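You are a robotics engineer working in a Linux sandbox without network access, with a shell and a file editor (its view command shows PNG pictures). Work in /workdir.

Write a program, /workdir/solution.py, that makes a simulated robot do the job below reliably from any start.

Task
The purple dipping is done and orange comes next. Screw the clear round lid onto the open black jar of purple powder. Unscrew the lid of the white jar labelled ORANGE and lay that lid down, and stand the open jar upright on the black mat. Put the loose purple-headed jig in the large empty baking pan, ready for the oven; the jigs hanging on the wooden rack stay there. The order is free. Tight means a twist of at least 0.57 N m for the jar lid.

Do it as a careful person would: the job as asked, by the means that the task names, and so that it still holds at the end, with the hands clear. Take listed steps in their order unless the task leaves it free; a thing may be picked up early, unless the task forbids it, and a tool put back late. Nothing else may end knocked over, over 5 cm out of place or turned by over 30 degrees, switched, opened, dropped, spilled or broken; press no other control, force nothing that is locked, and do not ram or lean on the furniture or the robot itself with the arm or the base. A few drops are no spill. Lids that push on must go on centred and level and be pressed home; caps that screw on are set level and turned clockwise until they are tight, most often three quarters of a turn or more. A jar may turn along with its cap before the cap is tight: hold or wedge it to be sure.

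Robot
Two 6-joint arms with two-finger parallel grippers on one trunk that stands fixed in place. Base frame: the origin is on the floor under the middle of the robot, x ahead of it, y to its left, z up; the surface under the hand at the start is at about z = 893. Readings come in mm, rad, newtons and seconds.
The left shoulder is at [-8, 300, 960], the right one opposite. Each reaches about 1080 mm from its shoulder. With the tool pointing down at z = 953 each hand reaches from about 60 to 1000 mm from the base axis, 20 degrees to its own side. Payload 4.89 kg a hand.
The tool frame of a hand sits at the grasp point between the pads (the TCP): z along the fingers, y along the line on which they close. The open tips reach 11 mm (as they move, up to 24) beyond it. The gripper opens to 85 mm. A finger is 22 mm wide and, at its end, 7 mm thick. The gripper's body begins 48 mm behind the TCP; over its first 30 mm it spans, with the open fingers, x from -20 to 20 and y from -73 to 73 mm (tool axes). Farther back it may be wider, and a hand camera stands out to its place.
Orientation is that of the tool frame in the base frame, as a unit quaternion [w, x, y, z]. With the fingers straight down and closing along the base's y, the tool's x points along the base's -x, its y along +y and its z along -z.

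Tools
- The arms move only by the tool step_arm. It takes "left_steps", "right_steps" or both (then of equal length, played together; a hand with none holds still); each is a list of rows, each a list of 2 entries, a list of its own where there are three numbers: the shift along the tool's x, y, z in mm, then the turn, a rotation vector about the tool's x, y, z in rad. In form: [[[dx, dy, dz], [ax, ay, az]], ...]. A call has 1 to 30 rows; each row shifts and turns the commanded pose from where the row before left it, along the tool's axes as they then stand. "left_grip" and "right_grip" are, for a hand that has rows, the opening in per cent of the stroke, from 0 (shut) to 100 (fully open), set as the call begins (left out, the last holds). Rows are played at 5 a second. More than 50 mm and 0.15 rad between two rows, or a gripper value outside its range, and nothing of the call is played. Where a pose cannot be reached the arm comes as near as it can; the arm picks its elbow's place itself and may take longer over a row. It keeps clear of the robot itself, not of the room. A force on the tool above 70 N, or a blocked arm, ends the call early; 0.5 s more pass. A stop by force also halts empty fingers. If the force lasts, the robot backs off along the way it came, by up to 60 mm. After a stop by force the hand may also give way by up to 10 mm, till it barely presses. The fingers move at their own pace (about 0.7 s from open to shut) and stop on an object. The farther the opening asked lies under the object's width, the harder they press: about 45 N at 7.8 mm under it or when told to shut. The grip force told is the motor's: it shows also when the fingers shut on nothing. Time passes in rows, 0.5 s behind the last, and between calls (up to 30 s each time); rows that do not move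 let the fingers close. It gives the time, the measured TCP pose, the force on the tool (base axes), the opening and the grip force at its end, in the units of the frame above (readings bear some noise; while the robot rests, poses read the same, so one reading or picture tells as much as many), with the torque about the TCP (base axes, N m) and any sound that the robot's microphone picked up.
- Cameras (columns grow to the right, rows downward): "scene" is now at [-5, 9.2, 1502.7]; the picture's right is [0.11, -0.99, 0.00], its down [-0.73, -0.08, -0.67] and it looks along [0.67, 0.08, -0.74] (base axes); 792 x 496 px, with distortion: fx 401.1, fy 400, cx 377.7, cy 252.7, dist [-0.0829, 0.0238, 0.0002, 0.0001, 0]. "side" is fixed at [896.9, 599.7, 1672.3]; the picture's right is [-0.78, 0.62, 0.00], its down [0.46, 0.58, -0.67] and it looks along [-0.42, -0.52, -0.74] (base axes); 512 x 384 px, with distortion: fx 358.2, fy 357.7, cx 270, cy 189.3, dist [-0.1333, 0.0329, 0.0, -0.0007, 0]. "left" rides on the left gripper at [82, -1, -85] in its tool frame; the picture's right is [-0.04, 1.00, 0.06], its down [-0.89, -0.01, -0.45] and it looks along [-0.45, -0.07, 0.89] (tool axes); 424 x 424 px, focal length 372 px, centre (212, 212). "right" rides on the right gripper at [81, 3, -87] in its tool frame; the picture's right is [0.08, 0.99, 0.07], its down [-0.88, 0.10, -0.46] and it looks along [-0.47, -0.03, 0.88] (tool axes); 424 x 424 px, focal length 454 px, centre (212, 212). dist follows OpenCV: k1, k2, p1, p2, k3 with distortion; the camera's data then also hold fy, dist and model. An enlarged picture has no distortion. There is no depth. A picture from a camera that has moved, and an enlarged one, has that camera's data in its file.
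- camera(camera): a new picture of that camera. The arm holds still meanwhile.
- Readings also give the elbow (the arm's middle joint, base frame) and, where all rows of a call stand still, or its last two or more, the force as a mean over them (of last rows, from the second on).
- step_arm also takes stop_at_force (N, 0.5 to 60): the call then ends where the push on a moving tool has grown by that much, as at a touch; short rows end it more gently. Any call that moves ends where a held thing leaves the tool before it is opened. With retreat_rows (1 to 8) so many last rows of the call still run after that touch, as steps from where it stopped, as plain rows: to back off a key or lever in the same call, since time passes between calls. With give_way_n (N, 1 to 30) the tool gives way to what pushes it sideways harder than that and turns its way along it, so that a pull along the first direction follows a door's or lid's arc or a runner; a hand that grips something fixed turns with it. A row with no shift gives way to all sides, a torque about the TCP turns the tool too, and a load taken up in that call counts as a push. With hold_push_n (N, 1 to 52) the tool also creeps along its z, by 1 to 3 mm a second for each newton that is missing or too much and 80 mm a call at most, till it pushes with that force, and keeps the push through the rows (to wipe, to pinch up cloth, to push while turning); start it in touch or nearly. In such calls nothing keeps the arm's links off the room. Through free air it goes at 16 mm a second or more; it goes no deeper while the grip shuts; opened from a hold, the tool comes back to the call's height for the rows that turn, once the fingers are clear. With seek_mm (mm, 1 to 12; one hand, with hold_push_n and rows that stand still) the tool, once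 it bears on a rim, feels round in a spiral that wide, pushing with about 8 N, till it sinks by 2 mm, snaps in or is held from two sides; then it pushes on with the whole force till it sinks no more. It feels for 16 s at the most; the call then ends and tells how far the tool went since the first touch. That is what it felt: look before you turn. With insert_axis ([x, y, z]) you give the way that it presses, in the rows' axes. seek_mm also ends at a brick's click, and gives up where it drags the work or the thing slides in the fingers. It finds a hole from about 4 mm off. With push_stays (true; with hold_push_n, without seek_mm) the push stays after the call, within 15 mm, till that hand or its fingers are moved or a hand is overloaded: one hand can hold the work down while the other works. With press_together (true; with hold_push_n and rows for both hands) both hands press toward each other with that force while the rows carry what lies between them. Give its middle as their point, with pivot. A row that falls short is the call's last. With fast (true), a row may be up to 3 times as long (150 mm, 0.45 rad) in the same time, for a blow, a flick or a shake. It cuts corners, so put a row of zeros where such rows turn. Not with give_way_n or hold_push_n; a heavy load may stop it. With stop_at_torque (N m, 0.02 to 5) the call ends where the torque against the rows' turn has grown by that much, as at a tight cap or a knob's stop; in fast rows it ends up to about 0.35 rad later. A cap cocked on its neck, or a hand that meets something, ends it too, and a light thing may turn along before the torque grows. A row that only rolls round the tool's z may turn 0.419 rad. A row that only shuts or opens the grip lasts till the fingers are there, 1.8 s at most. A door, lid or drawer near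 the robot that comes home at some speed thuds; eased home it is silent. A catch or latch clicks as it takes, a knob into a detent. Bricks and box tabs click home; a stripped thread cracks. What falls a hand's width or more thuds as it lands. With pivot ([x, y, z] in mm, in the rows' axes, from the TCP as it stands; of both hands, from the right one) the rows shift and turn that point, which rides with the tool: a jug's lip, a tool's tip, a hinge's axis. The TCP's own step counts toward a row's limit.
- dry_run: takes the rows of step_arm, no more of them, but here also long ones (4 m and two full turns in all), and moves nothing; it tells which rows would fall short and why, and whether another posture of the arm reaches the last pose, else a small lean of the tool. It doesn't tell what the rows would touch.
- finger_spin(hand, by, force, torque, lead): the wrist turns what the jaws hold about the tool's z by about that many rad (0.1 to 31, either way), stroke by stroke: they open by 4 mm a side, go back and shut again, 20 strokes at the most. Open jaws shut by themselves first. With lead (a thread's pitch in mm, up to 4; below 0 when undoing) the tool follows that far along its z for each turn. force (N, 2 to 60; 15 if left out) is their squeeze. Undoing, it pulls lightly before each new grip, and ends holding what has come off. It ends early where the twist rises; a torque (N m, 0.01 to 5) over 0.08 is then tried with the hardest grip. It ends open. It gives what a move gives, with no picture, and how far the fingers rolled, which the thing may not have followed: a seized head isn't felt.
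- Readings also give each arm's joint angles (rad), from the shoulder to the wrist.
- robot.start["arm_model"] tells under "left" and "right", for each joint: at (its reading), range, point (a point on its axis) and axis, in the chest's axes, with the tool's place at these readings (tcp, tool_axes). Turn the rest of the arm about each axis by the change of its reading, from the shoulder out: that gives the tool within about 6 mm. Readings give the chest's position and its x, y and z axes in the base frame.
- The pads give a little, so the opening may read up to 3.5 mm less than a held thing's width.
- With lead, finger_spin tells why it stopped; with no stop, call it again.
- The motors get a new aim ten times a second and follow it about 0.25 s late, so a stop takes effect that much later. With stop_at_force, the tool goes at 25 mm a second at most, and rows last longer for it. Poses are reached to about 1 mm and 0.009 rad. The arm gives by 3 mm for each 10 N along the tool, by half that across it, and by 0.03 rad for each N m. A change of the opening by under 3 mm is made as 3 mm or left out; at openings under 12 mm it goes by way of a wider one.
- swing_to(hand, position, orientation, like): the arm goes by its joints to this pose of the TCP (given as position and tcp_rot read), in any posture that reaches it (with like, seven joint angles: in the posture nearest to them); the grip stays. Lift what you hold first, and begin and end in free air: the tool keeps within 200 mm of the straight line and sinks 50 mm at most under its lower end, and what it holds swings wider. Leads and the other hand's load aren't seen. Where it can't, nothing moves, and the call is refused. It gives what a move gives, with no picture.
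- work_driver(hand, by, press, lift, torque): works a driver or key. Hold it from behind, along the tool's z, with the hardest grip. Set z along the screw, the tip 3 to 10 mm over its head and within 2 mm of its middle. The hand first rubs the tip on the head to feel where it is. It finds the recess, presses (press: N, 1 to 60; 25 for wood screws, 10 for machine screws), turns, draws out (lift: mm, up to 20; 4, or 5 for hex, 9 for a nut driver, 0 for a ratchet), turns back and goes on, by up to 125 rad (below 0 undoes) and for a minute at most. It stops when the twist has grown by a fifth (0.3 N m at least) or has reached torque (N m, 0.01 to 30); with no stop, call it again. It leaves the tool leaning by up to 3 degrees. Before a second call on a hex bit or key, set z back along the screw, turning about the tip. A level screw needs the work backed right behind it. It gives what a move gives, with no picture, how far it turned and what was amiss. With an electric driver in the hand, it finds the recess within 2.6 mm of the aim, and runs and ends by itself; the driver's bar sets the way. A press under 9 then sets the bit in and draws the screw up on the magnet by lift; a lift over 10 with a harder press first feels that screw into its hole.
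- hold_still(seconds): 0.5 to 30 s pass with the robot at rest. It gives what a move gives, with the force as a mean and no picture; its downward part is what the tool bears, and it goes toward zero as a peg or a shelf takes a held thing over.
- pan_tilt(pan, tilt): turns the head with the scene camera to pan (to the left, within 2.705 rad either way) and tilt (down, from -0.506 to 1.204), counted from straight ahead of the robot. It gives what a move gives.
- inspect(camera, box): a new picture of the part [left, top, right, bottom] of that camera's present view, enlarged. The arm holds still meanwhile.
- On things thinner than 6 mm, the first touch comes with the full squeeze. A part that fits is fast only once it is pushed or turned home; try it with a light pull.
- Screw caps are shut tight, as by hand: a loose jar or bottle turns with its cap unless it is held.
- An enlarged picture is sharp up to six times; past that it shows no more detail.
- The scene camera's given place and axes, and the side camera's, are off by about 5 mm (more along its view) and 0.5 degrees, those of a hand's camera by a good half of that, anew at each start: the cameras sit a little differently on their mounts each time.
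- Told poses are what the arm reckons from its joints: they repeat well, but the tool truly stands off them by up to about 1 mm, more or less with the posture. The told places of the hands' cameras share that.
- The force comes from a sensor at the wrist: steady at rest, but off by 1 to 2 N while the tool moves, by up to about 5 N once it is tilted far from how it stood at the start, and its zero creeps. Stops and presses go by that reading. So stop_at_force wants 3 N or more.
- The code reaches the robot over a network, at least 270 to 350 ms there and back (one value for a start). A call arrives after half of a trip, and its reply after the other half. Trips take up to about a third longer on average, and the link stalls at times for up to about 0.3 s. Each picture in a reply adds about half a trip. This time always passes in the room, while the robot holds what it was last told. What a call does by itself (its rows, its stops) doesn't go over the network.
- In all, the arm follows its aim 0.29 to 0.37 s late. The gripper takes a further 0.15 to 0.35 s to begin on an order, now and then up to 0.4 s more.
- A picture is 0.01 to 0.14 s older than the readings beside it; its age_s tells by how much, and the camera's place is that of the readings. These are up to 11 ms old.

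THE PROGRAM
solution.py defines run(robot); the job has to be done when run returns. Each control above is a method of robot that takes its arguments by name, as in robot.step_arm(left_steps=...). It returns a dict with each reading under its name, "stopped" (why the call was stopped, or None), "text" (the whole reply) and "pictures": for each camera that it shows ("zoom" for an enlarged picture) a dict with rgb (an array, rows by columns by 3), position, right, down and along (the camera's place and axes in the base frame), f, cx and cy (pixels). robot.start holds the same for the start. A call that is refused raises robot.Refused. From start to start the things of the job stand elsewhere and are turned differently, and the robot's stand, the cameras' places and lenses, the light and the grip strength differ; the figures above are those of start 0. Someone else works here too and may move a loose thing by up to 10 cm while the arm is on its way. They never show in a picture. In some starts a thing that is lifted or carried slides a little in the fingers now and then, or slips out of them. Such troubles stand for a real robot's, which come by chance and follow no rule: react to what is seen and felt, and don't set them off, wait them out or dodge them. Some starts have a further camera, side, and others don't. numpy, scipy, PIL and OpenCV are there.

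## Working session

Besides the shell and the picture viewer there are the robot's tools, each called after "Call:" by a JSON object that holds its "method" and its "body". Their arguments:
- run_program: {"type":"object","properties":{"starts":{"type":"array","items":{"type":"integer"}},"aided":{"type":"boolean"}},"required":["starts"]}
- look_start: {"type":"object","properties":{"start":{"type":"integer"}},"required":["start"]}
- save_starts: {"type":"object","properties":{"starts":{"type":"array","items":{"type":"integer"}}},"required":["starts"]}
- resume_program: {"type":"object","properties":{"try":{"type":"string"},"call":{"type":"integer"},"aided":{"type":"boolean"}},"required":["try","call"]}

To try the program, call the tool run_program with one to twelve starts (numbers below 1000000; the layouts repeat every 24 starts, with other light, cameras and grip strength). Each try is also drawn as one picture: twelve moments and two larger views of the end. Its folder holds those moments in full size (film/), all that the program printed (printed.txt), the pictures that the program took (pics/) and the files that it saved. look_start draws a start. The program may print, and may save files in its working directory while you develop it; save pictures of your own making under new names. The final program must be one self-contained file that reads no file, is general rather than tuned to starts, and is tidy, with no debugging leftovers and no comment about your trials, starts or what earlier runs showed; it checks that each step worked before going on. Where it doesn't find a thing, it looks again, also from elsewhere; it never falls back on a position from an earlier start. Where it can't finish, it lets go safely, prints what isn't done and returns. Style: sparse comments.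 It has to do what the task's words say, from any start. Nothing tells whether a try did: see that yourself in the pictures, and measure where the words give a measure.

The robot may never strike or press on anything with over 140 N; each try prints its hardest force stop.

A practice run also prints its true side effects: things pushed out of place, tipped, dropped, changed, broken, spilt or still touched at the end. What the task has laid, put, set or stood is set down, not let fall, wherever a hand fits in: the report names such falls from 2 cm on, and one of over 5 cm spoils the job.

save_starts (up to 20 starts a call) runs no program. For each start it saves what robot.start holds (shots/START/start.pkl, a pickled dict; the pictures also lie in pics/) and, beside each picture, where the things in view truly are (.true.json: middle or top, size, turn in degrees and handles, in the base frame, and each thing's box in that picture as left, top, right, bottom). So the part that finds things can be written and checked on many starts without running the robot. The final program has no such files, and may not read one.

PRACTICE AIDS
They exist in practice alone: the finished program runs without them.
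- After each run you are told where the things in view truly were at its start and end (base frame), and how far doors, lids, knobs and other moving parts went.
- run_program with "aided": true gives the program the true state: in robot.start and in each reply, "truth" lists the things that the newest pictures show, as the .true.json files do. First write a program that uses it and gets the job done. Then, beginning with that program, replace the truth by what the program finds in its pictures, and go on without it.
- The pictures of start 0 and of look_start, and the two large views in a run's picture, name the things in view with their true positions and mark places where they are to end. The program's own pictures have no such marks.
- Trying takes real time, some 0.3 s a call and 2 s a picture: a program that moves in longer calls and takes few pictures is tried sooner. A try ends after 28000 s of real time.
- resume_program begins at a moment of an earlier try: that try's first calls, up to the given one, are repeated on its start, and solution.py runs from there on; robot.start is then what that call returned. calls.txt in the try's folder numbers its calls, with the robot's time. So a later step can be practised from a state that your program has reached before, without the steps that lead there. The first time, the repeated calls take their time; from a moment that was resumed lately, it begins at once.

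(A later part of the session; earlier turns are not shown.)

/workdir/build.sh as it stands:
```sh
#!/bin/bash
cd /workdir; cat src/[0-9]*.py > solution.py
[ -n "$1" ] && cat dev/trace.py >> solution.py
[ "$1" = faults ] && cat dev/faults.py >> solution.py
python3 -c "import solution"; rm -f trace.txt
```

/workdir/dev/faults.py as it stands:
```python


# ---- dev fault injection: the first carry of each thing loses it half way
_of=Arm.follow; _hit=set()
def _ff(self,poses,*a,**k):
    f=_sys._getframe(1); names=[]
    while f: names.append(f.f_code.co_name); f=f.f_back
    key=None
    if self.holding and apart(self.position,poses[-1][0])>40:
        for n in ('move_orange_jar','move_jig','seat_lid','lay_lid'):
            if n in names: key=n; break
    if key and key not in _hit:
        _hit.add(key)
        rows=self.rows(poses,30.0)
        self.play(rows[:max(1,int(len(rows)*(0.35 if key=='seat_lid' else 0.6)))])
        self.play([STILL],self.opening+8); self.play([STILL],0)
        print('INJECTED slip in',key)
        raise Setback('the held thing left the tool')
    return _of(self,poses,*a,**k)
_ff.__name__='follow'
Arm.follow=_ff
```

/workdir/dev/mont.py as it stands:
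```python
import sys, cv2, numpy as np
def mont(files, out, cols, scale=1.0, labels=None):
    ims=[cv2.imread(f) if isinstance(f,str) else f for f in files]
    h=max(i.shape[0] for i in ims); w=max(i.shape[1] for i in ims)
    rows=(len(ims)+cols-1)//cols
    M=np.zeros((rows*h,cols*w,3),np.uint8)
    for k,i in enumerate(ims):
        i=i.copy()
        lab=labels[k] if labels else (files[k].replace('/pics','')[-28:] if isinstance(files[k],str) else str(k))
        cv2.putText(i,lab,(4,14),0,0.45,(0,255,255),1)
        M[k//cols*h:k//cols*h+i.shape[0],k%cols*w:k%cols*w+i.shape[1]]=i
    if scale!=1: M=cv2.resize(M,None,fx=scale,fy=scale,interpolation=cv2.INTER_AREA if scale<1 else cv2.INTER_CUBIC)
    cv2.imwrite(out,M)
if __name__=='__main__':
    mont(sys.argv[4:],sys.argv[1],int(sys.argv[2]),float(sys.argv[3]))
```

Call:
{"method": "run_program", "body": {"starts": [24012,48013,72014,96015,120016,240017,360018,480019,600020,720021,840022,960023]}}

```text
start 24012: the program ran to its end; ended at 575 s after 245 calls; force stops 0; side effects: none; picture: runs/020_start24012/film.png
truly, at the start (base frame, mm): powder paint jar middle [508.0, -27.0, 846.0], turned -40.0 degrees; powder paint jar middle [641.0, -226.0, 842.0], turned 176.0 degrees; black bench mat top [619.0, 28.0, 813.0], turned -174.0 degrees; freshly painted jig middle [728.0, -183.0, 815.0], turned -174.0 degrees; baking pan middle [504.0, 394.0, 818.0], turned -164.0 degrees; left oven door middle [788.0, -408.0, 968.0], turned to 0.0 degrees (shut 0.0, open 105.0); jig with eyes middle [671.0, -612.0, 1126.0], turned 157.0 degrees; wooden jig rack middle [654.0, -639.0, 1039.0], turned -113.0 degrees; jig with eyes middle [650.0, -660.0, 1126.0], turned 157.0 degrees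; jar lid middle [641.0, -226.0, 872.0], turned 176.0 degrees; powder paint jar middle [935.0, -406.0, 1146.0], turned -162.0 degrees; right oven door middle [808.0, -610.0, 968.0], turned to 0.0 degrees (shut 0.0, open 105.0); jar lid middle [935.0, -406.0, 1175.0], turned -162.0 degrees; skirted bass jig middle [926.0, -406.0, 1201.0], turned -174.0 degrees; jar lid middle [511.0, 76.0, 818.0], turned -174.0 degrees; oven wire shelf middle [977.0, -491.0, 883.0], slid to 0.0 (shut 0.0, open 163.0)
truly, at the end (base frame, mm): powder paint jar middle [509.0, -26.0, 846.0], turned -49.0 degrees; powder paint jar middle [569.0, 157.0, 845.0], turned 176.0 degrees; black bench mat top [619.0, 28.0, 813.0], turned -174.0 degrees; freshly painted jig middle [508.0, 383.0, 818.0], turned -176.0 degrees; baking pan middle [504.0, 394.0, 818.0], turned -164.0 degrees; forceps handle middle [492.0, 614.0, 812.0], turned to -0.0 degrees (shut 0.0, open 30.0); locking forceps middle [487.0, 640.0, 812.0], turned 153.0 degrees; jig with eyes middle [671.0, -612.0, 1126.0], turned 157.0 degrees; jig with eyes middle [715.0, -509.0, 1126.0], turned 157.0 degrees; jig with eyes middle [650.0, -660.0, 1126.0], turned 157.0 degrees; wooden jig rack middle [654.0, -639.0, 1039.0], turned -113.0 degrees; extinguisher strap middle [473.0, -814.0, 1045.0], turned to 0.0 degrees (shut 0.0, open 110.0); fan switch middle [376.0, 680.0, 727.0], turned to -0.0 degrees (shut 0.0, open 50.0); tweezers leg middle [543.0, -158.0, 817.0], turned to -0.0 degrees (shut 0.0, open 4.0); long tweezers middle [550.0, -150.0, 817.0], turned 10.0 degrees
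truly, parts that move: left oven door turns from 0 (shut) to 105 (open) degrees: 0 at the start, 0 to 0 on the way, 0 at the end; right oven door turns from 0 (shut) to 105 (open) degrees: 0 at the start, 0 to 0 on the way, 0 at the end; oven wire shelf slides from 0 (shut) to 163 (open) mm: 0 at the start, 0 to 0 on the way, 0 at the end; forceps handle turns from 0 (shut) to 30 (open) degrees: -0 at the start, -0 to -0 on the way, -0 at the end; extinguisher strap turns from 0 (shut) to 110 (open) degrees: 0 at the start, 0 to 0 on the way, 0 at the end; fan switch turns from 0 (shut) to 50 (open) degrees: -0 at the start, -0 to -0 on the way, -0 at the end; tweezers leg turns from 0 (shut) to 4 (open) degrees: -0 at the start, -0 to -0 on the way, -0 at the end; foam-lined jig box lid turns from 0 (shut) to 150 (open) degrees: -0 at the start, -0 to -0 on the way, -0 at the end
The purple jar is shut with 0.81 N m.
Done: screwing the clear lid onto the purple jar.
Done: unscrewing the orange jar's lid and laying it down.
Done: standing the open orange jar on the mat.
Done: putting the jig in the baking pan.

start 48013: the program ran to its end; ended at 664 s after 286 calls; force stops 0; side effects: none; picture: runs/020_start48013/film.png
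truly, at the start (base frame, mm): powder paint jar middle [609.0, -56.0, 922.0], turned 45.0 degrees; powder paint jar middle [719.0, -268.0, 920.0], turned 176.0 degrees; black bench mat top [677.0, 14.0, 891.0], turned -174.0 degrees; freshly painted jig middle [789.0, -197.0, 893.0], turned -173.0 degrees; baking pan middle [572.0, 394.0, 896.0], turned 99.0 degrees; tweezers leg middle [602.0, -175.0, 896.0], turned to -0.0 degrees (shut 0.0, open 4.0); long tweezers middle [610.0, -166.0, 895.0], turned 10.0 degrees; jar lid middle [569.0, 60.0, 896.0], turned -174.0 degrees; jar lid middle [719.0, -268.0, 949.0], turned 176.0 degrees; spare masking pin middle [638.0, -148.0, 892.0], turned -90.0 degrees; spare masking pin middle [624.0, -112.0, 892.0], turned -87.0 degrees; ball jig middle [668.0, 39.0, 894.0], turned -130.0 degrees; ball jig middle [699.0, 45.0, 894.0], turned -168.0 degrees; foam-lined jig box lid middle [753.0, 70.0, 913.0], turned to -0.0 degrees (shut 0.0, open 150.0); bench mat middle [677.0, 12.0, 889.0], turned -173.0 degrees; hard foam pad middle [753.0, 75.0, 900.0], turned -173.0 degrees
truly, at the end (base frame, mm): powder paint jar middle [609.0, -56.0, 922.0], turned 45.0 degrees; powder paint jar middle [627.0, 142.0, 922.0], turned 175.0 degrees; black bench mat top [677.0, 14.0, 891.0], turned -174.0 degrees; freshly painted jig middle [752.0, -27.0, 894.0], turned -176.0 degrees; baking pan middle [572.0, 394.0, 896.0], turned 99.0 degrees; fan switch middle [427.0, 665.0, 798.0], turned to -0.0 degrees (shut 0.0, open 50.0); locking forceps middle [590.0, 646.0, 890.0], turned -126.0 degrees; forceps handle middle [616.0, 646.0, 890.0], turned to -0.0 degrees (shut 0.0, open 30.0)
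truly, parts that move: tweezers leg turns from 0 (shut) to 4 (open) degrees: -0 at the start, -0 to -0 on the way, -0 at the end; foam-lined jig box lid turns from 0 (shut) to 150 (open) degrees: -0 at the start, -0 to -0 on the way, -0 at the end; flat parts box lid turns from 0 (shut) to 150 (open) degrees: -0 at the start, -0 to -0 on the way, -0 at the end; fan switch turns from 0 (shut) to 50 (open) degrees: -0 at the start, -0 to -0 on the way, -0 at the end; left oven door turns from 0 (shut) to 105 (open) degrees: 0 at the start, 0 to 0 on the way, 0 at the end; forceps handle turns from 0 (shut) to 30 (open) degrees: -0 at the start, -0 to -0 on the way, -0 at the end
The purple jar is shut with 1.00 N m.
Done: screwing the clear lid onto the purple jar.
Done: unscrewing the orange jar's lid and laying it down.
Done: standing the open orange jar on the mat.
Setback in put_jig_in_pan: the left hand closed to 0 mm
Setback in put_jig_in_pan: the left hand closed to 0 mm
Setback in put_jig_in_pan: the left hand closed to 0 mm
Setback in put_jig_in_pan: the left hand closed to 0 mm
Setback in put_jig_in_pan: the left hand closed to 0 mm
Not done: putting the jig in the baking pan.

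start 72014: the program ran to its end; ended at 507 s after 217 calls; force stops 0; side effects: none; picture: runs/020_start72014/film.png
truly, at the start (base frame, mm): powder paint jar middle [546.0, -139.0, 832.0], turned -156.0 degrees; powder paint jar middle [659.0, -359.0, 830.0], turned -175.0 degrees; black bench mat top [663.0, -93.0, 801.0], turned 177.0 degrees; freshly painted jig middle [739.0, -321.0, 803.0], turned 177.0 degrees; baking pan middle [640.0, 246.0, 806.0], turned 174.0 degrees; jig with eyes middle [677.0, -641.0, 1107.0], turned 148.0 degrees; jar lid middle [659.0, -359.0, 860.0], turned -175.0 degrees; left oven door middle [764.0, -553.0, 954.0], turned to 0.0 degrees (shut 0.0, open 105.0); jar lid middle [563.0, -30.0, 806.0], turned 177.0 degrees; tweezers leg middle [558.0, -267.0, 805.0], turned to -0.0 degrees (shut 0.0, open 4.0); long tweezers middle [567.0, -259.0, 805.0], turned 1.0 degrees; ball jig middle [658.0, -67.0, 804.0], turned -139.0 degrees; spare masking pin middle [598.0, -247.0, 802.0], turned -100.0 degrees; ball jig middle [689.0, -66.0, 804.0], turned -178.0 degrees; foam-lined jig box lid middle [747.0, -50.0, 821.0], turned to -0.0 degrees (shut 0.0, open 150.0); bench mat middle [663.0, -95.0, 799.0], turned 177.0 degrees
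truly, at the end (base frame, mm): powder paint jar middle [545.0, -139.0, 832.0], turned -157.0 degrees; powder paint jar middle [636.0, 46.0, 832.0], turned -175.0 degrees; black bench mat top [663.0, -93.0, 801.0], turned 177.0 degrees; freshly painted jig middle [636.0, 243.0, 806.0], turned 175.0 degrees; baking pan middle [640.0, 246.0, 806.0], turned 174.0 degrees; tweezers leg middle [558.0, -267.0, 805.0], turned to -0.0 degrees (shut 0.0, open 4.0); long tweezers middle [567.0, -259.0, 805.0], turned 1.0 degrees; jig with eyes middle [677.0, -641.0, 1107.0], turned 148.0 degrees; jar lid middle [545.0, -139.0, 862.0], turned -94.0 degrees; fan switch middle [522.0, 591.0, 717.0], turned to -0.0 degrees (shut 0.0, open 50.0); wooden jig rack middle [595.0, -761.0, 1023.0], turned -122.0 degrees; forceps handle middle [664.0, 409.0, 800.0], turned to -0.0 degrees (shut 0.0, open 30.0); locking forceps middle [656.0, 434.0, 800.0], turned 160.0 degrees
truly, parts that move: left oven door turns from 0 (shut) to 105 (open) degrees: 0 at the start, 0 to 0 on the way, 0 at the end; tweezers leg turns from 0 (shut) to 4 (open) degrees: -0 at the start, -0 to -0 on the way, -0 at the end; foam-lined jig box lid turns from 0 (shut) to 150 (open) degrees: -0 at the start, -0 to -0 on the way, -0 at the end; flat parts box lid turns from 0 (shut) to 150 (open) degrees: -0 at the start, -0 to -0 on the way, -0 at the end; fan switch turns from 0 (shut) to 50 (open) degrees: -0 at the start, -0 to -0 on the way, -0 at the end; forceps handle turns from 0 (shut) to 30 (open) degrees: -0 at the start, -0 to -0 on the way, -0 at the end
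The purple jar is shut with 0.97 N m.
Done: screwing the clear lid onto the purple jar.
Done: unscrewing the orange jar's lid and laying it down.
Done: standing the open orange jar on the mat.
Done: putting the jig in the baking pan.

start 96015: the program ran to its end; ended at 513 s after 214 calls; force stops 0; side effects: none; picture: runs/020_start96015/film.png
truly, at the start (base frame, mm): powder paint jar middle [670.0, 54.0, 986.0], turned 47.0 degrees; powder paint jar middle [689.0, -366.0, 983.0], turned -172.0 degrees; black bench mat top [695.0, -72.0, 952.0], turned 175.0 degrees; freshly painted jig middle [772.0, -318.0, 954.0], turned 176.0 degrees; baking pan middle [670.0, 350.0, 958.0], turned 93.0 degrees; jar lid middle [588.0, -1.0, 957.0], turned 175.0 degrees; long tweezers middle [605.0, -277.0, 957.0], turned -4.0 degrees; spare masking pin middle [612.0, -195.0, 953.0], turned -98.0 degrees; tweezers leg middle [594.0, -285.0, 957.0], turned to -0.0 degrees (shut 0.0, open 4.0); spare masking pin middle [600.0, -84.0, 953.0], turned -77.0 degrees; spare masking pin middle [620.0, -236.0, 953.0], turned -101.0 degrees
truly, at the end (base frame, mm): powder paint jar middle [670.0, 53.0, 986.0], turned 46.0 degrees; powder paint jar middle [556.0, -223.0, 986.0], turned -172.0 degrees; black bench mat top [695.0, -72.0, 952.0], turned 175.0 degrees; freshly painted jig middle [662.0, 344.0, 957.0], turned 179.0 degrees; baking pan middle [670.0, 350.0, 958.0], turned 93.0 degrees; tweezers leg middle [594.0, -285.0, 957.0], turned to -0.0 degrees (shut 0.0, open 4.0); long tweezers middle [605.0, -277.0, 957.0], turned -4.0 degrees; jig with eyes middle [695.0, -665.0, 1320.0], turned 147.0 degrees
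truly, parts that move: tweezers leg turns from 0 (shut) to 4 (open) degrees: -0 at the start, -0 to -0 on the way, -0 at the end; forceps handle turns from 0 (shut) to 30 (open) degrees: -0 at the start, -0 to -0 on the way, -0 at the end; flat parts box lid turns from 0 (shut) to 150 (open) degrees: -0 at the start, -0 to -0 on the way, -0 at the end; foam-lined jig box lid turns from 0 (shut) to 150 (open) degrees: -0 at the start, -0 to -0 on the way, -0 at the end; left oven door turns from 0 (shut) to 105 (open) degrees: 0 at the start, 0 to 0 on the way, 0 at the end
The purple jar is shut with 0.81 N m.
Done: screwing the clear lid onto the purple jar.
Done: unscrewing the orange jar's lid and laying it down.
Done: standing the open orange jar on the mat.
Done: putting the jig in the baking pan.

start 120016: the program ran to its end; ended at 471 s after 199 calls; force stops 0; side effects: none; picture: runs/020_start120016/film.png
truly, at the start (base frame, mm): powder paint jar middle [476.0, -168.0, 917.0], turned 113.0 degrees; powder paint jar middle [634.0, -375.0, 914.0], turned -173.0 degrees; black bench mat top [619.0, -97.0, 882.0], turned 178.0 degrees; freshly painted jig middle [708.0, -344.0, 884.0], turned 179.0 degrees; baking pan middle [541.0, 300.0, 887.0], turned -8.0 degrees; jar lid middle [634.0, -375.0, 947.0], turned -173.0 degrees; left oven door middle [742.0, -597.0, 1050.0], turned to 0.0 degrees (shut 0.0, open 105.0); jig with eyes middle [649.0, -697.0, 1219.0], turned 149.0 degrees; tweezers leg middle [509.0, -313.0, 887.0], turned to -0.0 degrees (shut 0.0, open 4.0); long tweezers middle [519.0, -304.0, 886.0], turned 6.0 degrees; spare masking pin middle [552.0, -267.0, 884.0], turned -98.0 degrees; flat parts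 box lid middle [709.0, -253.0, 900.0], turned to -0.0 degrees (shut 0.0, open 150.0); split ring middle [714.0, -256.0, 887.0], turned 178.0 degrees; flat parts box middle [707.0, -250.0, 888.0], turned -148.0 degrees; jar lid middle [508.0, -30.0, 888.0], turned 178.0 degrees; spare masking pin middle [542.0, -226.0, 884.0], turned -95.0 degrees
truly, at the end (base frame, mm): powder paint jar middle [475.0, -169.0, 917.0], turned 112.0 degrees; powder paint jar middle [535.0, -50.0, 917.0], turned -175.0 degrees; black bench mat top [619.0, -97.0, 882.0], turned 178.0 degrees; freshly painted jig middle [535.0, 292.0, 887.0], turned 178.0 degrees; baking pan middle [541.0, 300.0, 887.0], turned -8.0 degrees; tweezers leg middle [509.0, -313.0, 887.0], turned to -0.0 degrees (shut 0.0, open 4.0); long tweezers middle [519.0, -304.0, 886.0], turned 6.0 degrees; jar lid middle [475.0, -169.0, 949.0], turned -92.0 degrees; spare masking pin middle [542.0, -226.0, 884.0], turned -95.0 degrees; jig with eyes middle [649.0, -697.0, 1219.0], turned 149.0 degrees; fan switch middle [447.0, 648.0, 790.0], turned to -0.0 degrees (shut 0.0, open 50.0); forceps handle middle [651.0, 576.0, 881.0], turned to -0.0 degrees (shut 0.0, open 30.0); locking forceps middle [643.0, 603.0, 881.0], turned 159.0 degrees
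truly, parts that move: left oven door turns from 0 (shut) to 105 (open) degrees: 0 at the start, 0 to 0 on the way, 0 at the end; tweezers leg turns from 0 (shut) to 4 (open) degrees: -0 at the start, -0 to -0 on the way, -0 at the end; flat parts box lid turns from 0 (shut) to 150 (open) degrees: -0 at the start, -0 to -0 on the way, -0 at the end; fan switch turns from 0 (shut) to 50 (open) degrees: -0 at the start, -0 to -0 on the way, -0 at the end; forceps handle turns from 0 (shut) to 30 (open) degrees: -0 at the start, -0 to -0 on the way, -0 at the end; foam-lined jig box lid turns from 0 (shut) to 150 (open) degrees: -0 at the start, -0 to -0 on the way, -0 at the end
The purple jar is shut with 0.80 N m.
Done: screwing the clear lid onto the purple jar.
Done: unscrewing the orange jar's lid and laying it down.
Done: standing the open orange jar on the mat.
Done: putting the jig in the baking pan.

start 240017: the program ran to its end; ended at 537 s after 242 calls; force stops 0; side effects: none; picture: runs/020_start240017/film.png
truly, at the start (base frame, mm): powder paint jar middle [518.0, -59.0, 860.0], turned 171.0 degrees; powder paint jar middle [645.0, -276.0, 857.0], turned 178.0 degrees; black bench mat top [641.0, 14.0, 828.0], turned -176.0 degrees; freshly painted jig middle [747.0, -205.0, 830.0], turned -177.0 degrees; baking pan middle [538.0, 372.0, 832.0], turned 99.0 degrees; jar lid middle [645.0, -276.0, 887.0], turned 178.0 degrees; left oven door middle [801.0, -434.0, 985.0], turned to 0.0 degrees (shut 0.0, open 105.0); jar lid middle [532.0, 65.0, 833.0], turned -176.0 degrees; tweezers leg middle [558.0, -174.0, 832.0], turned to -0.0 degrees (shut 0.0, open 4.0); long tweezers middle [566.0, -165.0, 832.0], turned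 8.0 degrees; spare masking pin middle [595.0, -149.0, 829.0], turned -92.0 degrees; spare masking pin middle [582.0, -112.0, 829.0], turned -90.0 degrees; ball jig middle [632.0, 40.0, 830.0], turned -132.0 degrees; powder paint jar middle [950.0, -435.0, 1165.0], turned -164.0 degrees; foam-lined jig box lid middle [720.0, 68.0, 848.0], turned to -0.0 degrees (shut 0.0, open 150.0); wooden jig rack middle [659.0, -664.0, 1056.0], turned -115.0 degrees
truly, at the end (base frame, mm): powder paint jar middle [518.0, -59.0, 860.0], turned 171.0 degrees; powder paint jar middle [570.0, 55.0, 860.0], turned 178.0 degrees; black bench mat top [640.0, 13.0, 828.0], turned -176.0 degrees; freshly painted jig middle [531.0, 373.0, 832.0], turned 170.0 degrees; baking pan middle [538.0, 372.0, 832.0], turned 99.0 degrees; jig with eyes middle [676.0, -637.0, 1144.0], turned 155.0 degrees; forceps handle middle [605.0, 569.0, 827.0], turned to -0.0 degrees (shut 0.0, open 30.0); jig with eyes middle [724.0, -534.0, 1144.0], turned 155.0 degrees; locking forceps middle [611.0, 595.0, 827.0], turned 131.0 degrees; wooden jig rack middle [659.0, -664.0, 1056.0], turned -115.0 degrees; fan switch middle [412.0, 682.0, 741.0], turned to -0.0 degrees (shut 0.0, open 50.0); extinguisher strap middle [470.0, -837.0, 1062.0], turned to 0.0 degrees (shut 0.0, open 110.0); tweezers leg middle [558.0, -174.0, 832.0], turned to -0.0 degrees (shut 0.0, open 4.0); long tweezers middle [566.0, -165.0, 832.0], turned 8.0 degrees
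truly, parts that move: left oven door turns from 0 (shut) to 105 (open) degrees: 0 at the start, 0 to 0 on the way, 0 at the end; tweezers leg turns from 0 (shut) to 4 (open) degrees: -0 at the start, -0 to -0 on the way, -0 at the end; foam-lined jig box lid turns from 0 (shut) to 150 (open) degrees: -0 at the start, -0 to -0 on the way, -0 at the end; flat parts box lid turns from 0 (shut) to 150 (open) degrees: -0 at the start, -0 to -0 on the way, -0 at the end; forceps handle turns from 0 (shut) to 30 (open) degrees: -0 at the start, -0 to -0 on the way, -0 at the end; fan switch turns from 0 (shut) to 50 (open) degrees: -0 at the start, -0 to -0 on the way, -0 at the end; extinguisher strap turns from 0 (shut) to 110 (open) degrees: 0 at the start, 0 to 0 on the way, 0 at the end
The purple jar is shut with 1.04 N m.
Done: screwing the clear lid onto the purple jar.
Done: unscrewing the orange jar's lid and laying it down.
Done: standing the open orange jar on the mat.
Done: putting the jig in the baking pan.

start 360018: the program ran to its end; ended at 513 s after 212 calls; force stops 0; side effects: none; picture: runs/020_start360018/film.png
truly, at the start (base frame, mm): powder paint jar middle [557.0, -25.0, 845.0], turned 9.0 degrees; powder paint jar middle [708.0, -287.0, 843.0], turned -167.0 degrees; black bench mat top [694.0, -7.0, 814.0], turned -180.0 degrees; freshly painted jig middle [782.0, -228.0, 816.0], turned -179.0 degrees; baking pan middle [622.0, 364.0, 819.0], turned -89.0 degrees; jar lid middle [708.0, -287.0, 872.0], turned -167.0 degrees; tweezers leg middle [600.0, -185.0, 818.0], turned to -0.0 degrees (shut 0.0, open 4.0); jar lid middle [591.0, 51.0, 819.0], turned -180.0 degrees; long tweezers middle [608.0, -177.0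, 818.0], turned 4.0 degrees; spare masking pin middle [638.0, -163.0, 815.0], turned -97.0 degrees; spare masking pin middle [628.0, -126.0, 815.0], turned -94.0 degrees; jig with eyes middle [738.0, -549.0, 1124.0], turned 151.0 degrees; spare masking pin middle [608.0, -25.0, 815.0], turned -72.0 degrees; ball jig middle [687.0, 19.0, 817.0], turned -136.0 degrees; ball jig middle [719.0, 22.0, 817.0], turned -174.0 degrees; bench mat middle [694.0, -8.0, 812.0], turned -179.0 degrees
truly, at the end (base frame, mm): powder paint jar middle [556.0, -25.0, 845.0], turned 9.0 degrees; powder paint jar middle [644.0, 117.0, 845.0], turned -167.0 degrees; black bench mat top [694.0, -7.0, 814.0], turned -180.0 degrees; freshly painted jig middle [608.0, 364.0, 818.0], turned 176.0 degrees; baking pan middle [622.0, 364.0, 819.0], turned -89.0 degrees; jig with eyes middle [684.0, -647.0, 1124.0], turned 151.0 degrees; jig with eyes middle [659.0, -693.0, 1124.0], turned 151.0 degrees; jig with eyes middle [738.0, -549.0, 1124.0], turned 151.0 degrees; extinguisher strap middle [468.0, -829.0, 1043.0], turned to 0.0 degrees (shut 0.0, open 110.0); forceps handle middle [646.0, 556.0, 813.0], turned to -0.0 degrees (shut 0.0, open 30.0); wooden jig rack middle [664.0, -673.0, 1038.0], turned -119.0 degrees; locking forceps middle [628.0, 575.0, 813.0], turned -174.0 degrees; fan switch middle [516.0, 664.0, 729.0], turned to -0.0 degrees (shut 0.0, open 50.0)
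truly, parts that move: tweezers leg turns from 0 (shut) to 4 (open) degrees: -0 at the start, -0 to -0 on the way, -0 at the end; left oven door turns from 0 (shut) to 105 (open) degrees: 0 at the start, 0 to 0 on the way, 0 at the end; forceps handle turns from 0 (shut) to 30 (open) degrees: -0 at the start, -0 to -0 on the way, -0 at the end; flat parts box lid turns from 0 (shut) to 150 (open) degrees: -0 at the start, -0 to -0 on the way, -0 at the end; extinguisher strap turns from 0 (shut) to 110 (open) degrees: 0 at the start, 0 to 0 on the way, 0 at the end; fan switch turns from 0 (shut) to 50 (open) degrees: -0 at the start, -0 to -0 on the way, -0 at the end; foam-lined jig box lid turns from 0 (shut) to 150 (open) degrees: -0 at the start, -0 to -0 on the way, -0 at the end
The purple jar is shut with 0.82 N m.
Done: screwing the clear lid onto the purple jar.
Done: unscrewing the orange jar's lid and laying it down.
Done: standing the open orange jar on the mat.
Done: putting the jig in the baking pan.

start 480019: the program ran to its end; ended at 496 s after 211 calls; force stops 0; side effects: none; picture: runs/020_start480019/film.png
truly, at the start (base frame, mm): powder paint jar middle [588.0, 166.0, 909.0], turned 113.0 degrees; powder paint jar middle [688.0, -276.0, 906.0], turned -173.0 degrees; black bench mat top [644.0, 4.0, 875.0], turned -174.0 degrees; freshly painted jig middle [763.0, -225.0, 877.0], turned -173.0 degrees; baking pan middle [532.0, 370.0, 880.0], turned 172.0 degrees; jar lid middle [688.0, -276.0, 938.0], turned -173.0 degrees; spare masking pin middle [601.0, -170.0, 876.0], turned -91.0 degrees; tweezers leg middle [585.0, -152.0, 879.0], turned to -0.0 degrees (shut 0.0, open 4.0); long tweezers middle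 [593.0, -143.0, 879.0], turned 7.0 degrees; spare masking pin middle [586.0, -131.0, 876.0], turned -88.0 degrees; jar lid middle [528.0, 54.0, 880.0], turned -174.0 degrees; flat parts box lid middle [752.0, -136.0, 892.0], turned to -0.0 degrees (shut 0.0, open 150.0); ball jig middle [635.0, 31.0, 878.0], turned -130.0 degrees; ball jig middle [668.0, 37.0, 878.0], turned -169.0 degrees; flat parts box middle [750.0, -133.0, 881.0], turned -141.0 degrees; spare masking pin middle [554.0, -25.0, 876.0], turned -67.0 degrees
truly, at the end (base frame, mm): powder paint jar middle [590.0, 165.0, 909.0], turned 114.0 degrees; powder paint jar middle [534.0, -90.0, 909.0], turned -173.0 degrees; black bench mat top [645.0, 4.0, 875.0], turned -174.0 degrees; freshly painted jig middle [526.0, 359.0, 880.0], turned -179.0 degrees; baking pan middle [532.0, 370.0, 880.0], turned 172.0 degrees; locking forceps middle [600.0, 581.0, 874.0], turned -135.0 degrees; forceps handle middle [628.0, 577.0, 874.0], turned to -0.0 degrees (shut 0.0, open 30.0); fan switch middle [380.0, 705.0, 784.0], turned to -0.0 degrees (shut 0.0, open 50.0); jig with eyes middle [751.0, -575.0, 1205.0], turned 157.0 degrees
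truly, parts that move: tweezers leg turns from 0 (shut) to 4 (open) degrees: -0 at the start, -0 to -0 on the way, -0 at the end; flat parts box lid turns from 0 (shut) to 150 (open) degrees: -0 at the start, -0 to -0 on the way, -0 at the end; left oven door turns from 0 (shut) to 105 (open) degrees: 0 at the start, 0 to 0 on the way, 0 at the end; forceps handle turns from 0 (shut) to 30 (open) degrees: -0 at the start, -0 to -0 on the way, -0 at the end; fan switch turns from 0 (shut) to 50 (open) degrees: -0 at the start, -0 to -0 on the way, -0 at the end; foam-lined jig box lid turns from 0 (shut) to 150 (open) degrees: -0 at the start, -0 to -0 on the way, -0 at the end
The purple jar is shut with 1.02 N m.
Done: screwing the clear lid onto the purple jar.
Done: unscrewing the orange jar's lid and laying it down.
Done: standing the open orange jar on the mat.
Done: putting the jig in the baking pan.

start 600020: the program ran to its end; ended at 517 s after 231 calls; force stops 0; side effects: none; picture: runs/020_start600020/film.png
truly, at the start (base frame, mm): powder paint jar middle [519.0, -113.0, 1060.0], turned 138.0 degrees; powder paint jar middle [642.0, -353.0, 1057.0], turned -170.0 degrees; black bench mat top [661.0, -26.0, 1025.0], turned 178.0 degrees; freshly painted jig middle [743.0, -281.0, 1027.0], turned 178.0 degrees; baking pan middle [612.0, 488.0, 1031.0], turned 174.0 degrees; jar lid middle [548.0, 42.0, 1030.0], turned 178.0 degrees; spare masking pin middle [564.0, -43.0, 1026.0], turned -74.0 degrees; tweezers leg middle [559.0, -241.0, 1030.0], turned to -0.0 degrees (shut 0.0, open 4.0); long tweezers middle [572.0, -237.0, 1030.0], turned -24.0 degrees; ball jig middle [655.0, 3.0, 1028.0], turned -138.0 degrees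; spare masking pin middle [582.0, -157.0, 1026.0], turned -95.0 degrees; spare masking pin middle [592.0, -200.0, 1026.0], turned -98.0 degrees; bench mat middle [661.0, -28.0, 1023.0], turned 179.0 degrees; ball jig middle [690.0, 5.0, 1028.0], turned -176.0 degrees; jar lid middle [642.0, -353.0, 1090.0], turned -170.0 degrees
truly, at the end (base frame, mm): powder paint jar middle [519.0, -114.0, 1060.0], turned 138.0 degrees; powder paint jar middle [579.0, 22.0, 1060.0], turned -171.0 degrees; black bench mat top [661.0, -26.0, 1025.0], turned 178.0 degrees; freshly painted jig middle [606.0, 492.0, 1031.0], turned 175.0 degrees; baking pan middle [612.0, 488.0, 1031.0], turned 174.0 degrees; tweezers leg middle [559.0, -241.0, 1030.0], turned to -0.0 degrees (shut 0.0, open 4.0); long tweezers middle [572.0, -237.0, 1030.0], turned -24.0 degrees; jar lid middle [519.0, -114.0, 1093.0], turned -92.0 degrees; jig with eyes middle [691.0, -639.0, 1418.0], turned 149.0 degrees; jig with eyes middle [627.0, -747.0, 1418.0], turned 149.0 degrees; spare masking pin middle [592.0, -200.0, 1026.0], turned -98.0 degrees; wooden jig rack middle [604.0, -775.0, 1307.0], turned -121.0 degrees
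truly, parts that move: tweezers leg turns from 0 (shut) to 4 (open) degrees: -0 at the start, -0 to -0 on the way, -0 at the end; foam-lined jig box lid turns from 0 (shut) to 150 (open) degrees: -0 at the start, -0 to -0 on the way, -0 at the end; flat parts box lid turns from 0 (shut) to 150 (open) degrees: -0 at the start, -0 to -0 on the way, -0 at the end; left oven door turns from 0 (shut) to 105 (open) degrees: 0 at the start, 0 to 0 on the way, 0 at the end; forceps handle turns from 0 (shut) to 30 (open) degrees: -0 at the start, -0 to -0 on the way, -0 at the end
The purple jar is shut with 0.87 N m.
Done: screwing the clear lid onto the purple jar.
Done: unscrewing the orange jar's lid and laying it down.
Done: standing the open orange jar on the mat.
Done: putting the jig in the baking pan.

start 720021: the program ran to its end; ended at 538 s after 229 calls; force stops 0; side effects: none; picture: runs/020_start720021/film.png
truly, at the start (base frame, mm): powder paint jar middle [510.0, -154.0, 1025.0], turned -28.0 degrees; powder paint jar middle [631.0, -381.0, 1023.0], turned -168.0 degrees; black bench mat top [660.0, -80.0, 991.0], turned 178.0 degrees; freshly painted jig middle [741.0, -328.0, 993.0], turned 178.0 degrees; baking pan middle [552.0, 347.0, 997.0], turned 79.0 degrees; jar lid middle [550.0, -13.0, 996.0], turned 178.0 degrees; long tweezers middle [577.0, -270.0, 996.0], turned 13.0 degrees; tweezers leg middle [569.0, -280.0, 996.0], turned to -0.0 degrees (shut 0.0, open 4.0); jar lid middle [631.0, -381.0, 1055.0], turned -168.0 degrees; spare masking pin middle [584.0, -207.0, 992.0], turned -96.0 degrees; spare masking pin middle [593.0, -248.0, 992.0], turned -98.0 degrees; spare masking pin middle [566.0, -96.0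, 992.0], turned -74.0 degrees; ball jig middle [654.0, -51.0, 994.0], turned -138.0 degrees; bench mat middle [660.0, -81.0, 989.0], turned 179.0 degrees; ball jig middle [689.0, -50.0, 994.0], turned -176.0 degrees; flat parts box lid middle [750.0, -234.0, 1010.0], turned to -0.0 degrees (shut 0.0, open 150.0)
truly, at the end (base frame, mm): powder paint jar middle [510.0, -154.0, 1025.0], turned -29.0 degrees; powder paint jar middle [582.0, -32.0, 1025.0], turned -169.0 degrees; black bench mat top [660.0, -80.0, 991.0], turned 178.0 degrees; freshly painted jig middle [547.0, 345.0, 996.0], turned -180.0 degrees; baking pan middle [552.0, 347.0, 997.0], turned 79.0 degrees; jar lid middle [510.0, -154.0, 1057.0], turned -93.0 degrees; tweezers leg middle [569.0, -280.0, 996.0], turned to -0.0 degrees (shut 0.0, open 4.0); long tweezers middle [577.0, -270.0, 996.0], turned 13.0 degrees; locking forceps middle [614.0, 571.0, 990.0], turned -154.0 degrees; spare masking pin middle [593.0, -248.0, 992.0], turned -98.0 degrees; forceps handle middle [639.0, 558.0, 990.0], turned to -0.0 degrees (shut 0.0, open 30.0); jig with eyes middle [689.0, -676.0, 1371.0], turned 149.0 degrees
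truly, parts that move: tweezers leg turns from 0 (shut) to 4 (open) degrees: -0 at the start, -0 to -0 on the way, -0 at the end; flat parts box lid turns from 0 (shut) to 150 (open) degrees: -0 at the start, -0 to -0 on the way, -0 at the end; forceps handle turns from 0 (shut) to 30 (open) degrees: -0 at the start, -0 to -0 on the way, -0 at the end; foam-lined jig box lid turns from 0 (shut) to 150 (open) degrees: -0 at the start, -0 to -0 on the way, -0 at the end; left oven door turns from 0 (shut) to 105 (open) degrees: 0 at the start, 0 to 0 on the way, 0 at the end
The purple jar is shut with 0.83 N m.
Done: screwing the clear lid onto the purple jar.
Done: unscrewing the orange jar's lid and laying it down.
Done: standing the open orange jar on the mat.
Done: putting the jig in the baking pan.

start 840022: the program ran to its end; ended at 731 s after 324 calls; force stops 0; side effects: none; picture: runs/020_start840022/film.png
truly, at the start (base frame, mm): powder paint jar middle [630.0, -51.0, 887.0], turned -135.0 degrees; powder paint jar middle [683.0, -250.0, 885.0], turned -179.0 degrees; black bench mat top [685.0, 19.0, 857.0], turned -178.0 degrees; freshly painted jig middle [779.0, -190.0, 859.0], turned -177.0 degrees; baking pan middle [635.0, 383.0, 862.0], turned 88.0 degrees; jar lid middle [584.0, 71.0, 862.0], turned -178.0 degrees; jar lid middle [683.0, -250.0, 913.0], turned -179.0 degrees; ball jig middle [678.0, 44.0, 859.0], turned -134.0 degrees; ball jig middle [708.0, 48.0, 859.0], turned -172.0 degrees; bench mat middle [685.0, 18.0, 855.0], turned -177.0 degrees; tweezers leg middle [601.0, -157.0, 861.0], turned to -0.0 degrees (shut 0.0, open 4.0); foam-lined jig box lid middle [762.0, 69.0, 877.0], turned to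 -0.0 degrees (shut 0.0, open 150.0); long tweezers middle [609.0, -149.0, 861.0], turned 6.0 degrees; hard foam pad middle [762.0, 73.0, 866.0], turned -177.0 degrees; foam-lined jig box middle [761.0, 89.0, 865.0], turned -177.0 degrees; spare masking pin middle [637.0, -134.0, 858.0], turned -94.0 degrees
truly, at the end (base frame, mm): powder paint jar middle [631.0, -51.0, 887.0], turned -135.0 degrees; powder paint jar middle [643.0, 148.0, 887.0], turned -180.0 degrees; black bench mat top [685.0, 19.0, 857.0], turned -178.0 degrees; freshly painted jig middle [630.0, 378.0, 862.0], turned 177.0 degrees; baking pan middle [635.0, 383.0, 862.0], turned 88.0 degrees; forceps handle middle [604.0, 544.0, 856.0], turned to -0.0 degrees (shut 0.0, open 30.0); locking forceps middle [587.0, 564.0, 856.0], turned -177.0 degrees; jig with eyes middle [700.0, -602.0, 1187.0], turned 153.0 degrees; jig with eyes middle [677.0, -647.0, 1187.0], turned 153.0 degrees; wooden jig rack middle [682.0, -627.0, 1094.0], turned -117.0 degrees; jig with eyes middle [748.0, -504.0, 1187.0], turned 153.0 degrees; fire extinguisher middle [479.0, -822.0, 1093.0], turned -178.0 degrees; fan switch middle [488.0, 662.0, 767.0], turned to -0.0 degrees (shut 0.0, open 50.0)
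truly, parts that move: tweezers leg turns from 0 (shut) to 4 (open) degrees: -0 at the start, -0 to -0 on the way, -0 at the end; foam-lined jig box lid turns from 0 (shut) to 150 (open) degrees: -0 at the start, -0 to -0 on the way, -0 at the end; forceps handle turns from 0 (shut) to 30 (open) degrees: -0 at the start, -0 to -0 on the way, -0 at the end; left oven door turns from 0 (shut) to 105 (open) degrees: 0 at the start, 0 to 0 on the way, 0 at the end; fan switch turns from 0 (shut) to 50 (open) degrees: -0 at the start, -0 to -0 on the way, -0 at the end; flat parts box lid turns from 0 (shut) to 150 (open) degrees: -0 at the start, -0 to -0 on the way, -0 at the end
Setback in shut_purple_jar: the lid did not go over the neck
The purple jar is shut with 0.86 N m.
Done: screwing the clear lid onto the purple jar.
Done: unscrewing the orange jar's lid and laying it down.
Done: standing the open orange jar on the mat.
Done: putting the jig in the baking pan.

start 960023: the program ran to its end; ended at 497 s after 211 calls; force stops 0; side effects: none; picture: runs/020_start960023/film.png
truly, at the start (base frame, mm): powder paint jar middle [483.0, -176.0, 917.0], turned -49.0 degrees; powder paint jar middle [579.0, -415.0, 914.0], turned 160.0 degrees; black bench mat top [637.0, -123.0, 882.0], turned 173.0 degrees; freshly painted jig middle [705.0, -380.0, 884.0], turned 174.0 degrees; baking pan middle [590.0, 319.0, 887.0], turned -56.0 degrees; jar lid middle [579.0, -415.0, 947.0], turned 160.0 degrees; tweezers leg middle [518.0, -316.0, 887.0], turned to -0.0 degrees (shut 0.0, open 4.0); long tweezers middle [529.0, -312.0, 887.0], turned -18.0 degrees; jar lid middle [531.0, -46.0, 888.0], turned 173.0 degrees; spare masking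 pin middle [554.0, -288.0, 883.0], turned -103.0 degrees; spare masking pin middle [548.0, -245.0, 883.0], turned -101.0 degrees; spare masking pin middle [540.0, -131.0, 883.0], turned -79.0 degrees; ball jig middle [633.0, -93.0, 885.0], turned -143.0 degrees; flat parts box lid middle [713.0, -287.0, 899.0], turned to -0.0 degrees (shut 0.0, open 150.0); ball jig middle [668.0, -95.0, 885.0], turned 179.0 degrees; bench mat middle [636.0, -124.0, 880.0], turned 174.0 degrees
truly, at the end (base frame, mm): powder paint jar middle [484.0, -176.0, 917.0], turned -48.0 degrees; powder paint jar middle [556.0, -80.0, 917.0], turned 160.0 degrees; black bench mat top [637.0, -123.0, 882.0], turned 173.0 degrees; freshly painted jig middle [586.0, 317.0, 887.0], turned 166.0 degrees; baking pan middle [590.0, 319.0, 887.0], turned -56.0 degrees; tweezers leg middle [518.0, -316.0, 887.0], turned to -0.0 degrees (shut 0.0, open 4.0); long tweezers middle [529.0, -312.0, 887.0], turned -18.0 degrees; jar lid middle [484.0, -176.0, 950.0], turned -97.0 degrees; spare masking pin middle [554.0, -288.0, 883.0], turned -103.0 degrees; spare masking pin middle [548.0, -245.0, 883.0], turned -101.0 degrees
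truly, parts that move: tweezers leg turns from 0 (shut) to 4 (open) degrees: -0 at the start, -0 to -0 on the way, -0 at the end; flat parts box lid turns from 0 (shut) to 150 (open) degrees: -0 at the start, -0 to -0 on the way, -0 at the end; fan switch turns from 0 (shut) to 50 (open) degrees: -0 at the start, -0 to -0 on the way, -0 at the end; left oven door turns from 0 (shut) to 105 (open) degrees: 0 at the start, 0 to 0 on the way, 0 at the end; foam-lined jig box lid turns from 0 (shut) to 150 (open) degrees: -0 at the start, -0 to -0 on the way, -0 at the end; forceps handle turns from 0 (shut) to 30 (open) degrees: -0 at the start, -0 to -0 on the way, -0 at the end
The purple jar is shut with 0.81 N m.
Done: screwing the clear lid onto the purple jar.
Done: unscrewing the orange jar's lid and laying it down.
Done: standing the open orange jar on the mat.
Done: putting the jig in the baking pan.
```

```bash
cd /workdir; ls runs/020_start48013/pics | grep png | tail -30 | tr '\n' ' '; grep -c . runs/020_start48013/calls.txt; tail -14 runs/020_start48013/calls.txt | cut -c1-220
```

```text
242_zoom.png 243_zoom.png 244_zoom.png 247_right.png 249_right.png 262_zoom.png 263_zoom.png 264_zoom.png 267_left.png 269_left.png 277_zoom.png 278_zoom.png 279_zoom.png 283_left.png 285_left.png 292_zoom.png 293_zoom.png 294_zoom.png 297_left.png 299_left.png 306_zoom.png 307_zoom.png 308_zoom.png 311_left.png 313_left.png 320_zoom.png 321_zoom.png 322_zoom.png 325_left.png 327_left.png 286
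273 631.1 s step_arm
274 631.4 s inspect
275 637.0 s inspect
276 637.5 s inspect
277 646.2 s step_arm
278 646.6 s camera
279 650.1 s step_arm
280 650.5 s camera
281 652.7 s step_arm
282 654.4 s step_arm
283 655.9 s step_arm
284 657.7 s step_arm
285 659.1 s step_arm
286 663.5 s step_arm
```

```bash
cd /workdir && python3 - <<'E'
import sys; sys.path.insert(0,'dev')
import cv2
from mont import mont
d='runs/020_start48013/pics/'
ims=[]
for n in ('264_zoom','267_left','269_left','285_left'):
    im=cv2.imread(d+n+'.png'); s=424/im.shape[1]; ims.append(cv2.resize(im,None,fx=s,fy=s,interpolation=cv2.INTER_AREA))
mont(ims,'view/a.png',4)
E
grep -n "inspect\|camera" runs/020_start48013/calls.txt | tail -27 | head -8 | tr '\n' ';'; ./build.sh dev
```

```text
206:206 465.6 s camera;208:208 470.5 s camera;220:220 495.8 s inspect;221:221 501.8 s inspect;222:222 502.5 s inspect;224:224 511.8 s camera;226:226 515.6 s camera;234:234 530.0 s inspect;
```

View /workdir/view/a.png

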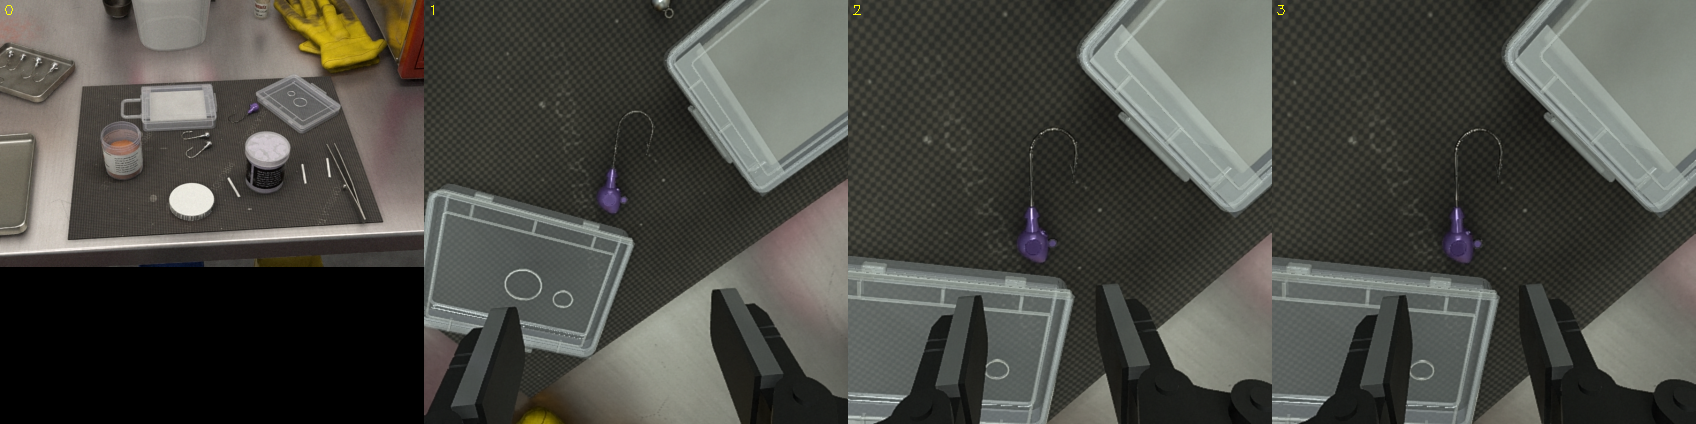

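Call:
{"method": "run_program", "body": {"starts": [48013,840022]}}

```text
start 48013: the program ran to its end; ended at 754 s after 336 calls; force stops 0; side effects: none; picture: runs/021_start48013/film.png
truly, at the start (base frame, mm): powder paint jar middle [609.0, -56.0, 922.0], turned 45.0 degrees; powder paint jar middle [719.0, -268.0, 920.0], turned 176.0 degrees; black bench mat top [677.0, 14.0, 891.0], turned -174.0 degrees; freshly painted jig middle [789.0, -197.0, 893.0], turned -173.0 degrees; baking pan middle [572.0, 394.0, 896.0], turned 99.0 degrees; tweezers leg middle [602.0, -175.0, 896.0], turned to -0.0 degrees (shut 0.0, open 4.0); long tweezers middle [610.0, -166.0, 895.0], turned 10.0 degrees; jar lid middle [569.0, 60.0, 896.0], turned -174.0 degrees; jar lid middle [719.0, -268.0, 949.0], turned 176.0 degrees; spare masking pin middle [638.0, -148.0, 892.0], turned -90.0 degrees; spare masking pin middle [624.0, -112.0, 892.0], turned -87.0 degrees; ball jig middle [668.0, 39.0, 894.0], turned -130.0 degrees; ball jig middle [699.0, 45.0, 894.0], turned -168.0 degrees; foam-lined jig box lid middle [753.0, 70.0, 913.0], turned to -0.0 degrees (shut 0.0, open 150.0); bench mat middle [677.0, 12.0, 889.0], turned -173.0 degrees; hard foam pad middle [753.0, 75.0, 900.0], turned -173.0 degrees
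truly, at the end (base frame, mm): powder paint jar middle [609.0, -57.0, 922.0], turned 45.0 degrees; powder paint jar middle [629.0, 141.0, 922.0], turned 175.0 degrees; black bench mat top [677.0, 14.0, 891.0], turned -174.0 degrees; freshly painted jig middle [558.0, 368.0, 896.0], turned -177.0 degrees; baking pan middle [572.0, 394.0, 896.0], turned 99.0 degrees; fan switch middle [427.0, 665.0, 798.0], turned to -0.0 degrees (shut 0.0, open 50.0); locking forceps middle [590.0, 646.0, 890.0], turned -126.0 degrees; forceps handle middle [616.0, 646.0, 890.0], turned to -0.0 degrees (shut 0.0, open 30.0)
truly, parts that move: tweezers leg turns from 0 (shut) to 4 (open) degrees: -0 at the start, -0 to -0 on the way, -0 at the end; foam-lined jig box lid turns from 0 (shut) to 150 (open) degrees: -0 at the start, -0 to -0 on the way, -0 at the end; flat parts box lid turns from 0 (shut) to 150 (open) degrees: -0 at the start, -0 to -0 on the way, -0 at the end; fan switch turns from 0 (shut) to 50 (open) degrees: -0 at the start, -0 to -0 on the way, -0 at the end; left oven door turns from 0 (shut) to 105 (open) degrees: 0 at the start, 0 to 0 on the way, 0 at the end; forceps handle turns from 0 (shut) to 30 (open) degrees: -0 at the start, -0 to -0 on the way, -0 at the end
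Setback in shut_purple_jar: the lid did not go over the neck
The purple jar is shut with 0.88 N m.

start 840022: the program ran to its end; ended at 548 s after 239 calls; force stops 0; side effects: none; picture: runs/021_start840022/film.png
truly, at the start (base frame, mm): powder paint jar middle [630.0, -51.0, 887.0], turned -135.0 degrees; powder paint jar middle [683.0, -250.0, 885.0], turned -179.0 degrees; black bench mat top [685.0, 19.0, 857.0], turned -178.0 degrees; freshly painted jig middle [779.0, -190.0, 859.0], turned -177.0 degrees; baking pan middle [635.0, 383.0, 862.0], turned 88.0 degrees; jar lid middle [584.0, 71.0, 862.0], turned -178.0 degrees; jar lid middle [683.0, -250.0, 913.0], turned -179.0 degrees; ball jig middle [678.0, 44.0, 859.0], turned -134.0 degrees; ball jig middle [708.0, 48.0, 859.0], turned -172.0 degrees; bench mat middle [685.0, 18.0, 855.0], turned -177.0 degrees; tweezers leg middle [601.0, -157.0, 861.0], turned to -0.0 degrees (shut 0.0, open 4.0); foam-lined jig box lid middle [762.0, 69.0, 877.0], turned to -0.0 degrees (shut 0.0, open 150.0); long tweezers middle [609.0, -149.0, 861.0], turned 6.0 degrees; hard foam pad middle [762.0, 73.0, 866.0], turned -177.0 degrees; foam-lined jig box middle [761.0, 89.0, 865.0], turned -177.0 degrees; spare masking pin middle [637.0, -134.0, 858.0], turned -94.0 degrees
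truly, at the end (base frame, mm): powder paint jar middle [630.0, -52.0, 887.0], turned -135.0 degrees; powder paint jar middle [643.0, 149.0, 887.0], turned -180.0 degrees; black bench mat top [685.0, 19.0, 857.0], turned -178.0 degrees; freshly painted jig middle [632.0, 378.0, 862.0], turned 176.0 degrees; baking pan middle [635.0, 383.0, 862.0], turned 88.0 degrees; forceps handle middle [604.0, 544.0, 856.0], turned to -0.0 degrees (shut 0.0, open 30.0); locking forceps middle [587.0, 564.0, 856.0], turned -177.0 degrees; jig with eyes middle [700.0, -602.0, 1187.0], turned 153.0 degrees; jig with eyes middle [677.0, -647.0, 1187.0], turned 153.0 degrees; wooden jig rack middle [682.0, -627.0, 1094.0], turned -117.0 degrees; jig with eyes middle [748.0, -504.0, 1187.0], turned 153.0 degrees; fire extinguisher middle [479.0, -822.0, 1093.0], turned -178.0 degrees; fan switch middle [488.0, 662.0, 767.0], turned to -0.0 degrees (shut 0.0, open 50.0)
truly, parts that move: tweezers leg turns from 0 (shut) to 4 (open) degrees: -0 at the start, -0 to -0 on the way, -0 at the end; foam-lined jig box lid turns from 0 (shut) to 150 (open) degrees: -0 at the start, -0 to -0 on the way, -0 at the end; forceps handle turns from 0 (shut) to 30 (open) degrees: -0 at the start, -0 to -0 on the way, -0 at the end; left oven door turns from 0 (shut) to 105 (open) degrees: 0 at the start, 0 to 0 on the way, 0 at the end; fan switch turns from 0 (shut) to 50 (open) degrees: -0 at the start, -0 to -0 on the way, -0 at the end; flat parts box lid turns from 0 (shut) to 150 (open) degrees: -0 at the start, -0 to -0 on the way, -0 at the end
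The purple jar is shut with 0.90 N m.
```

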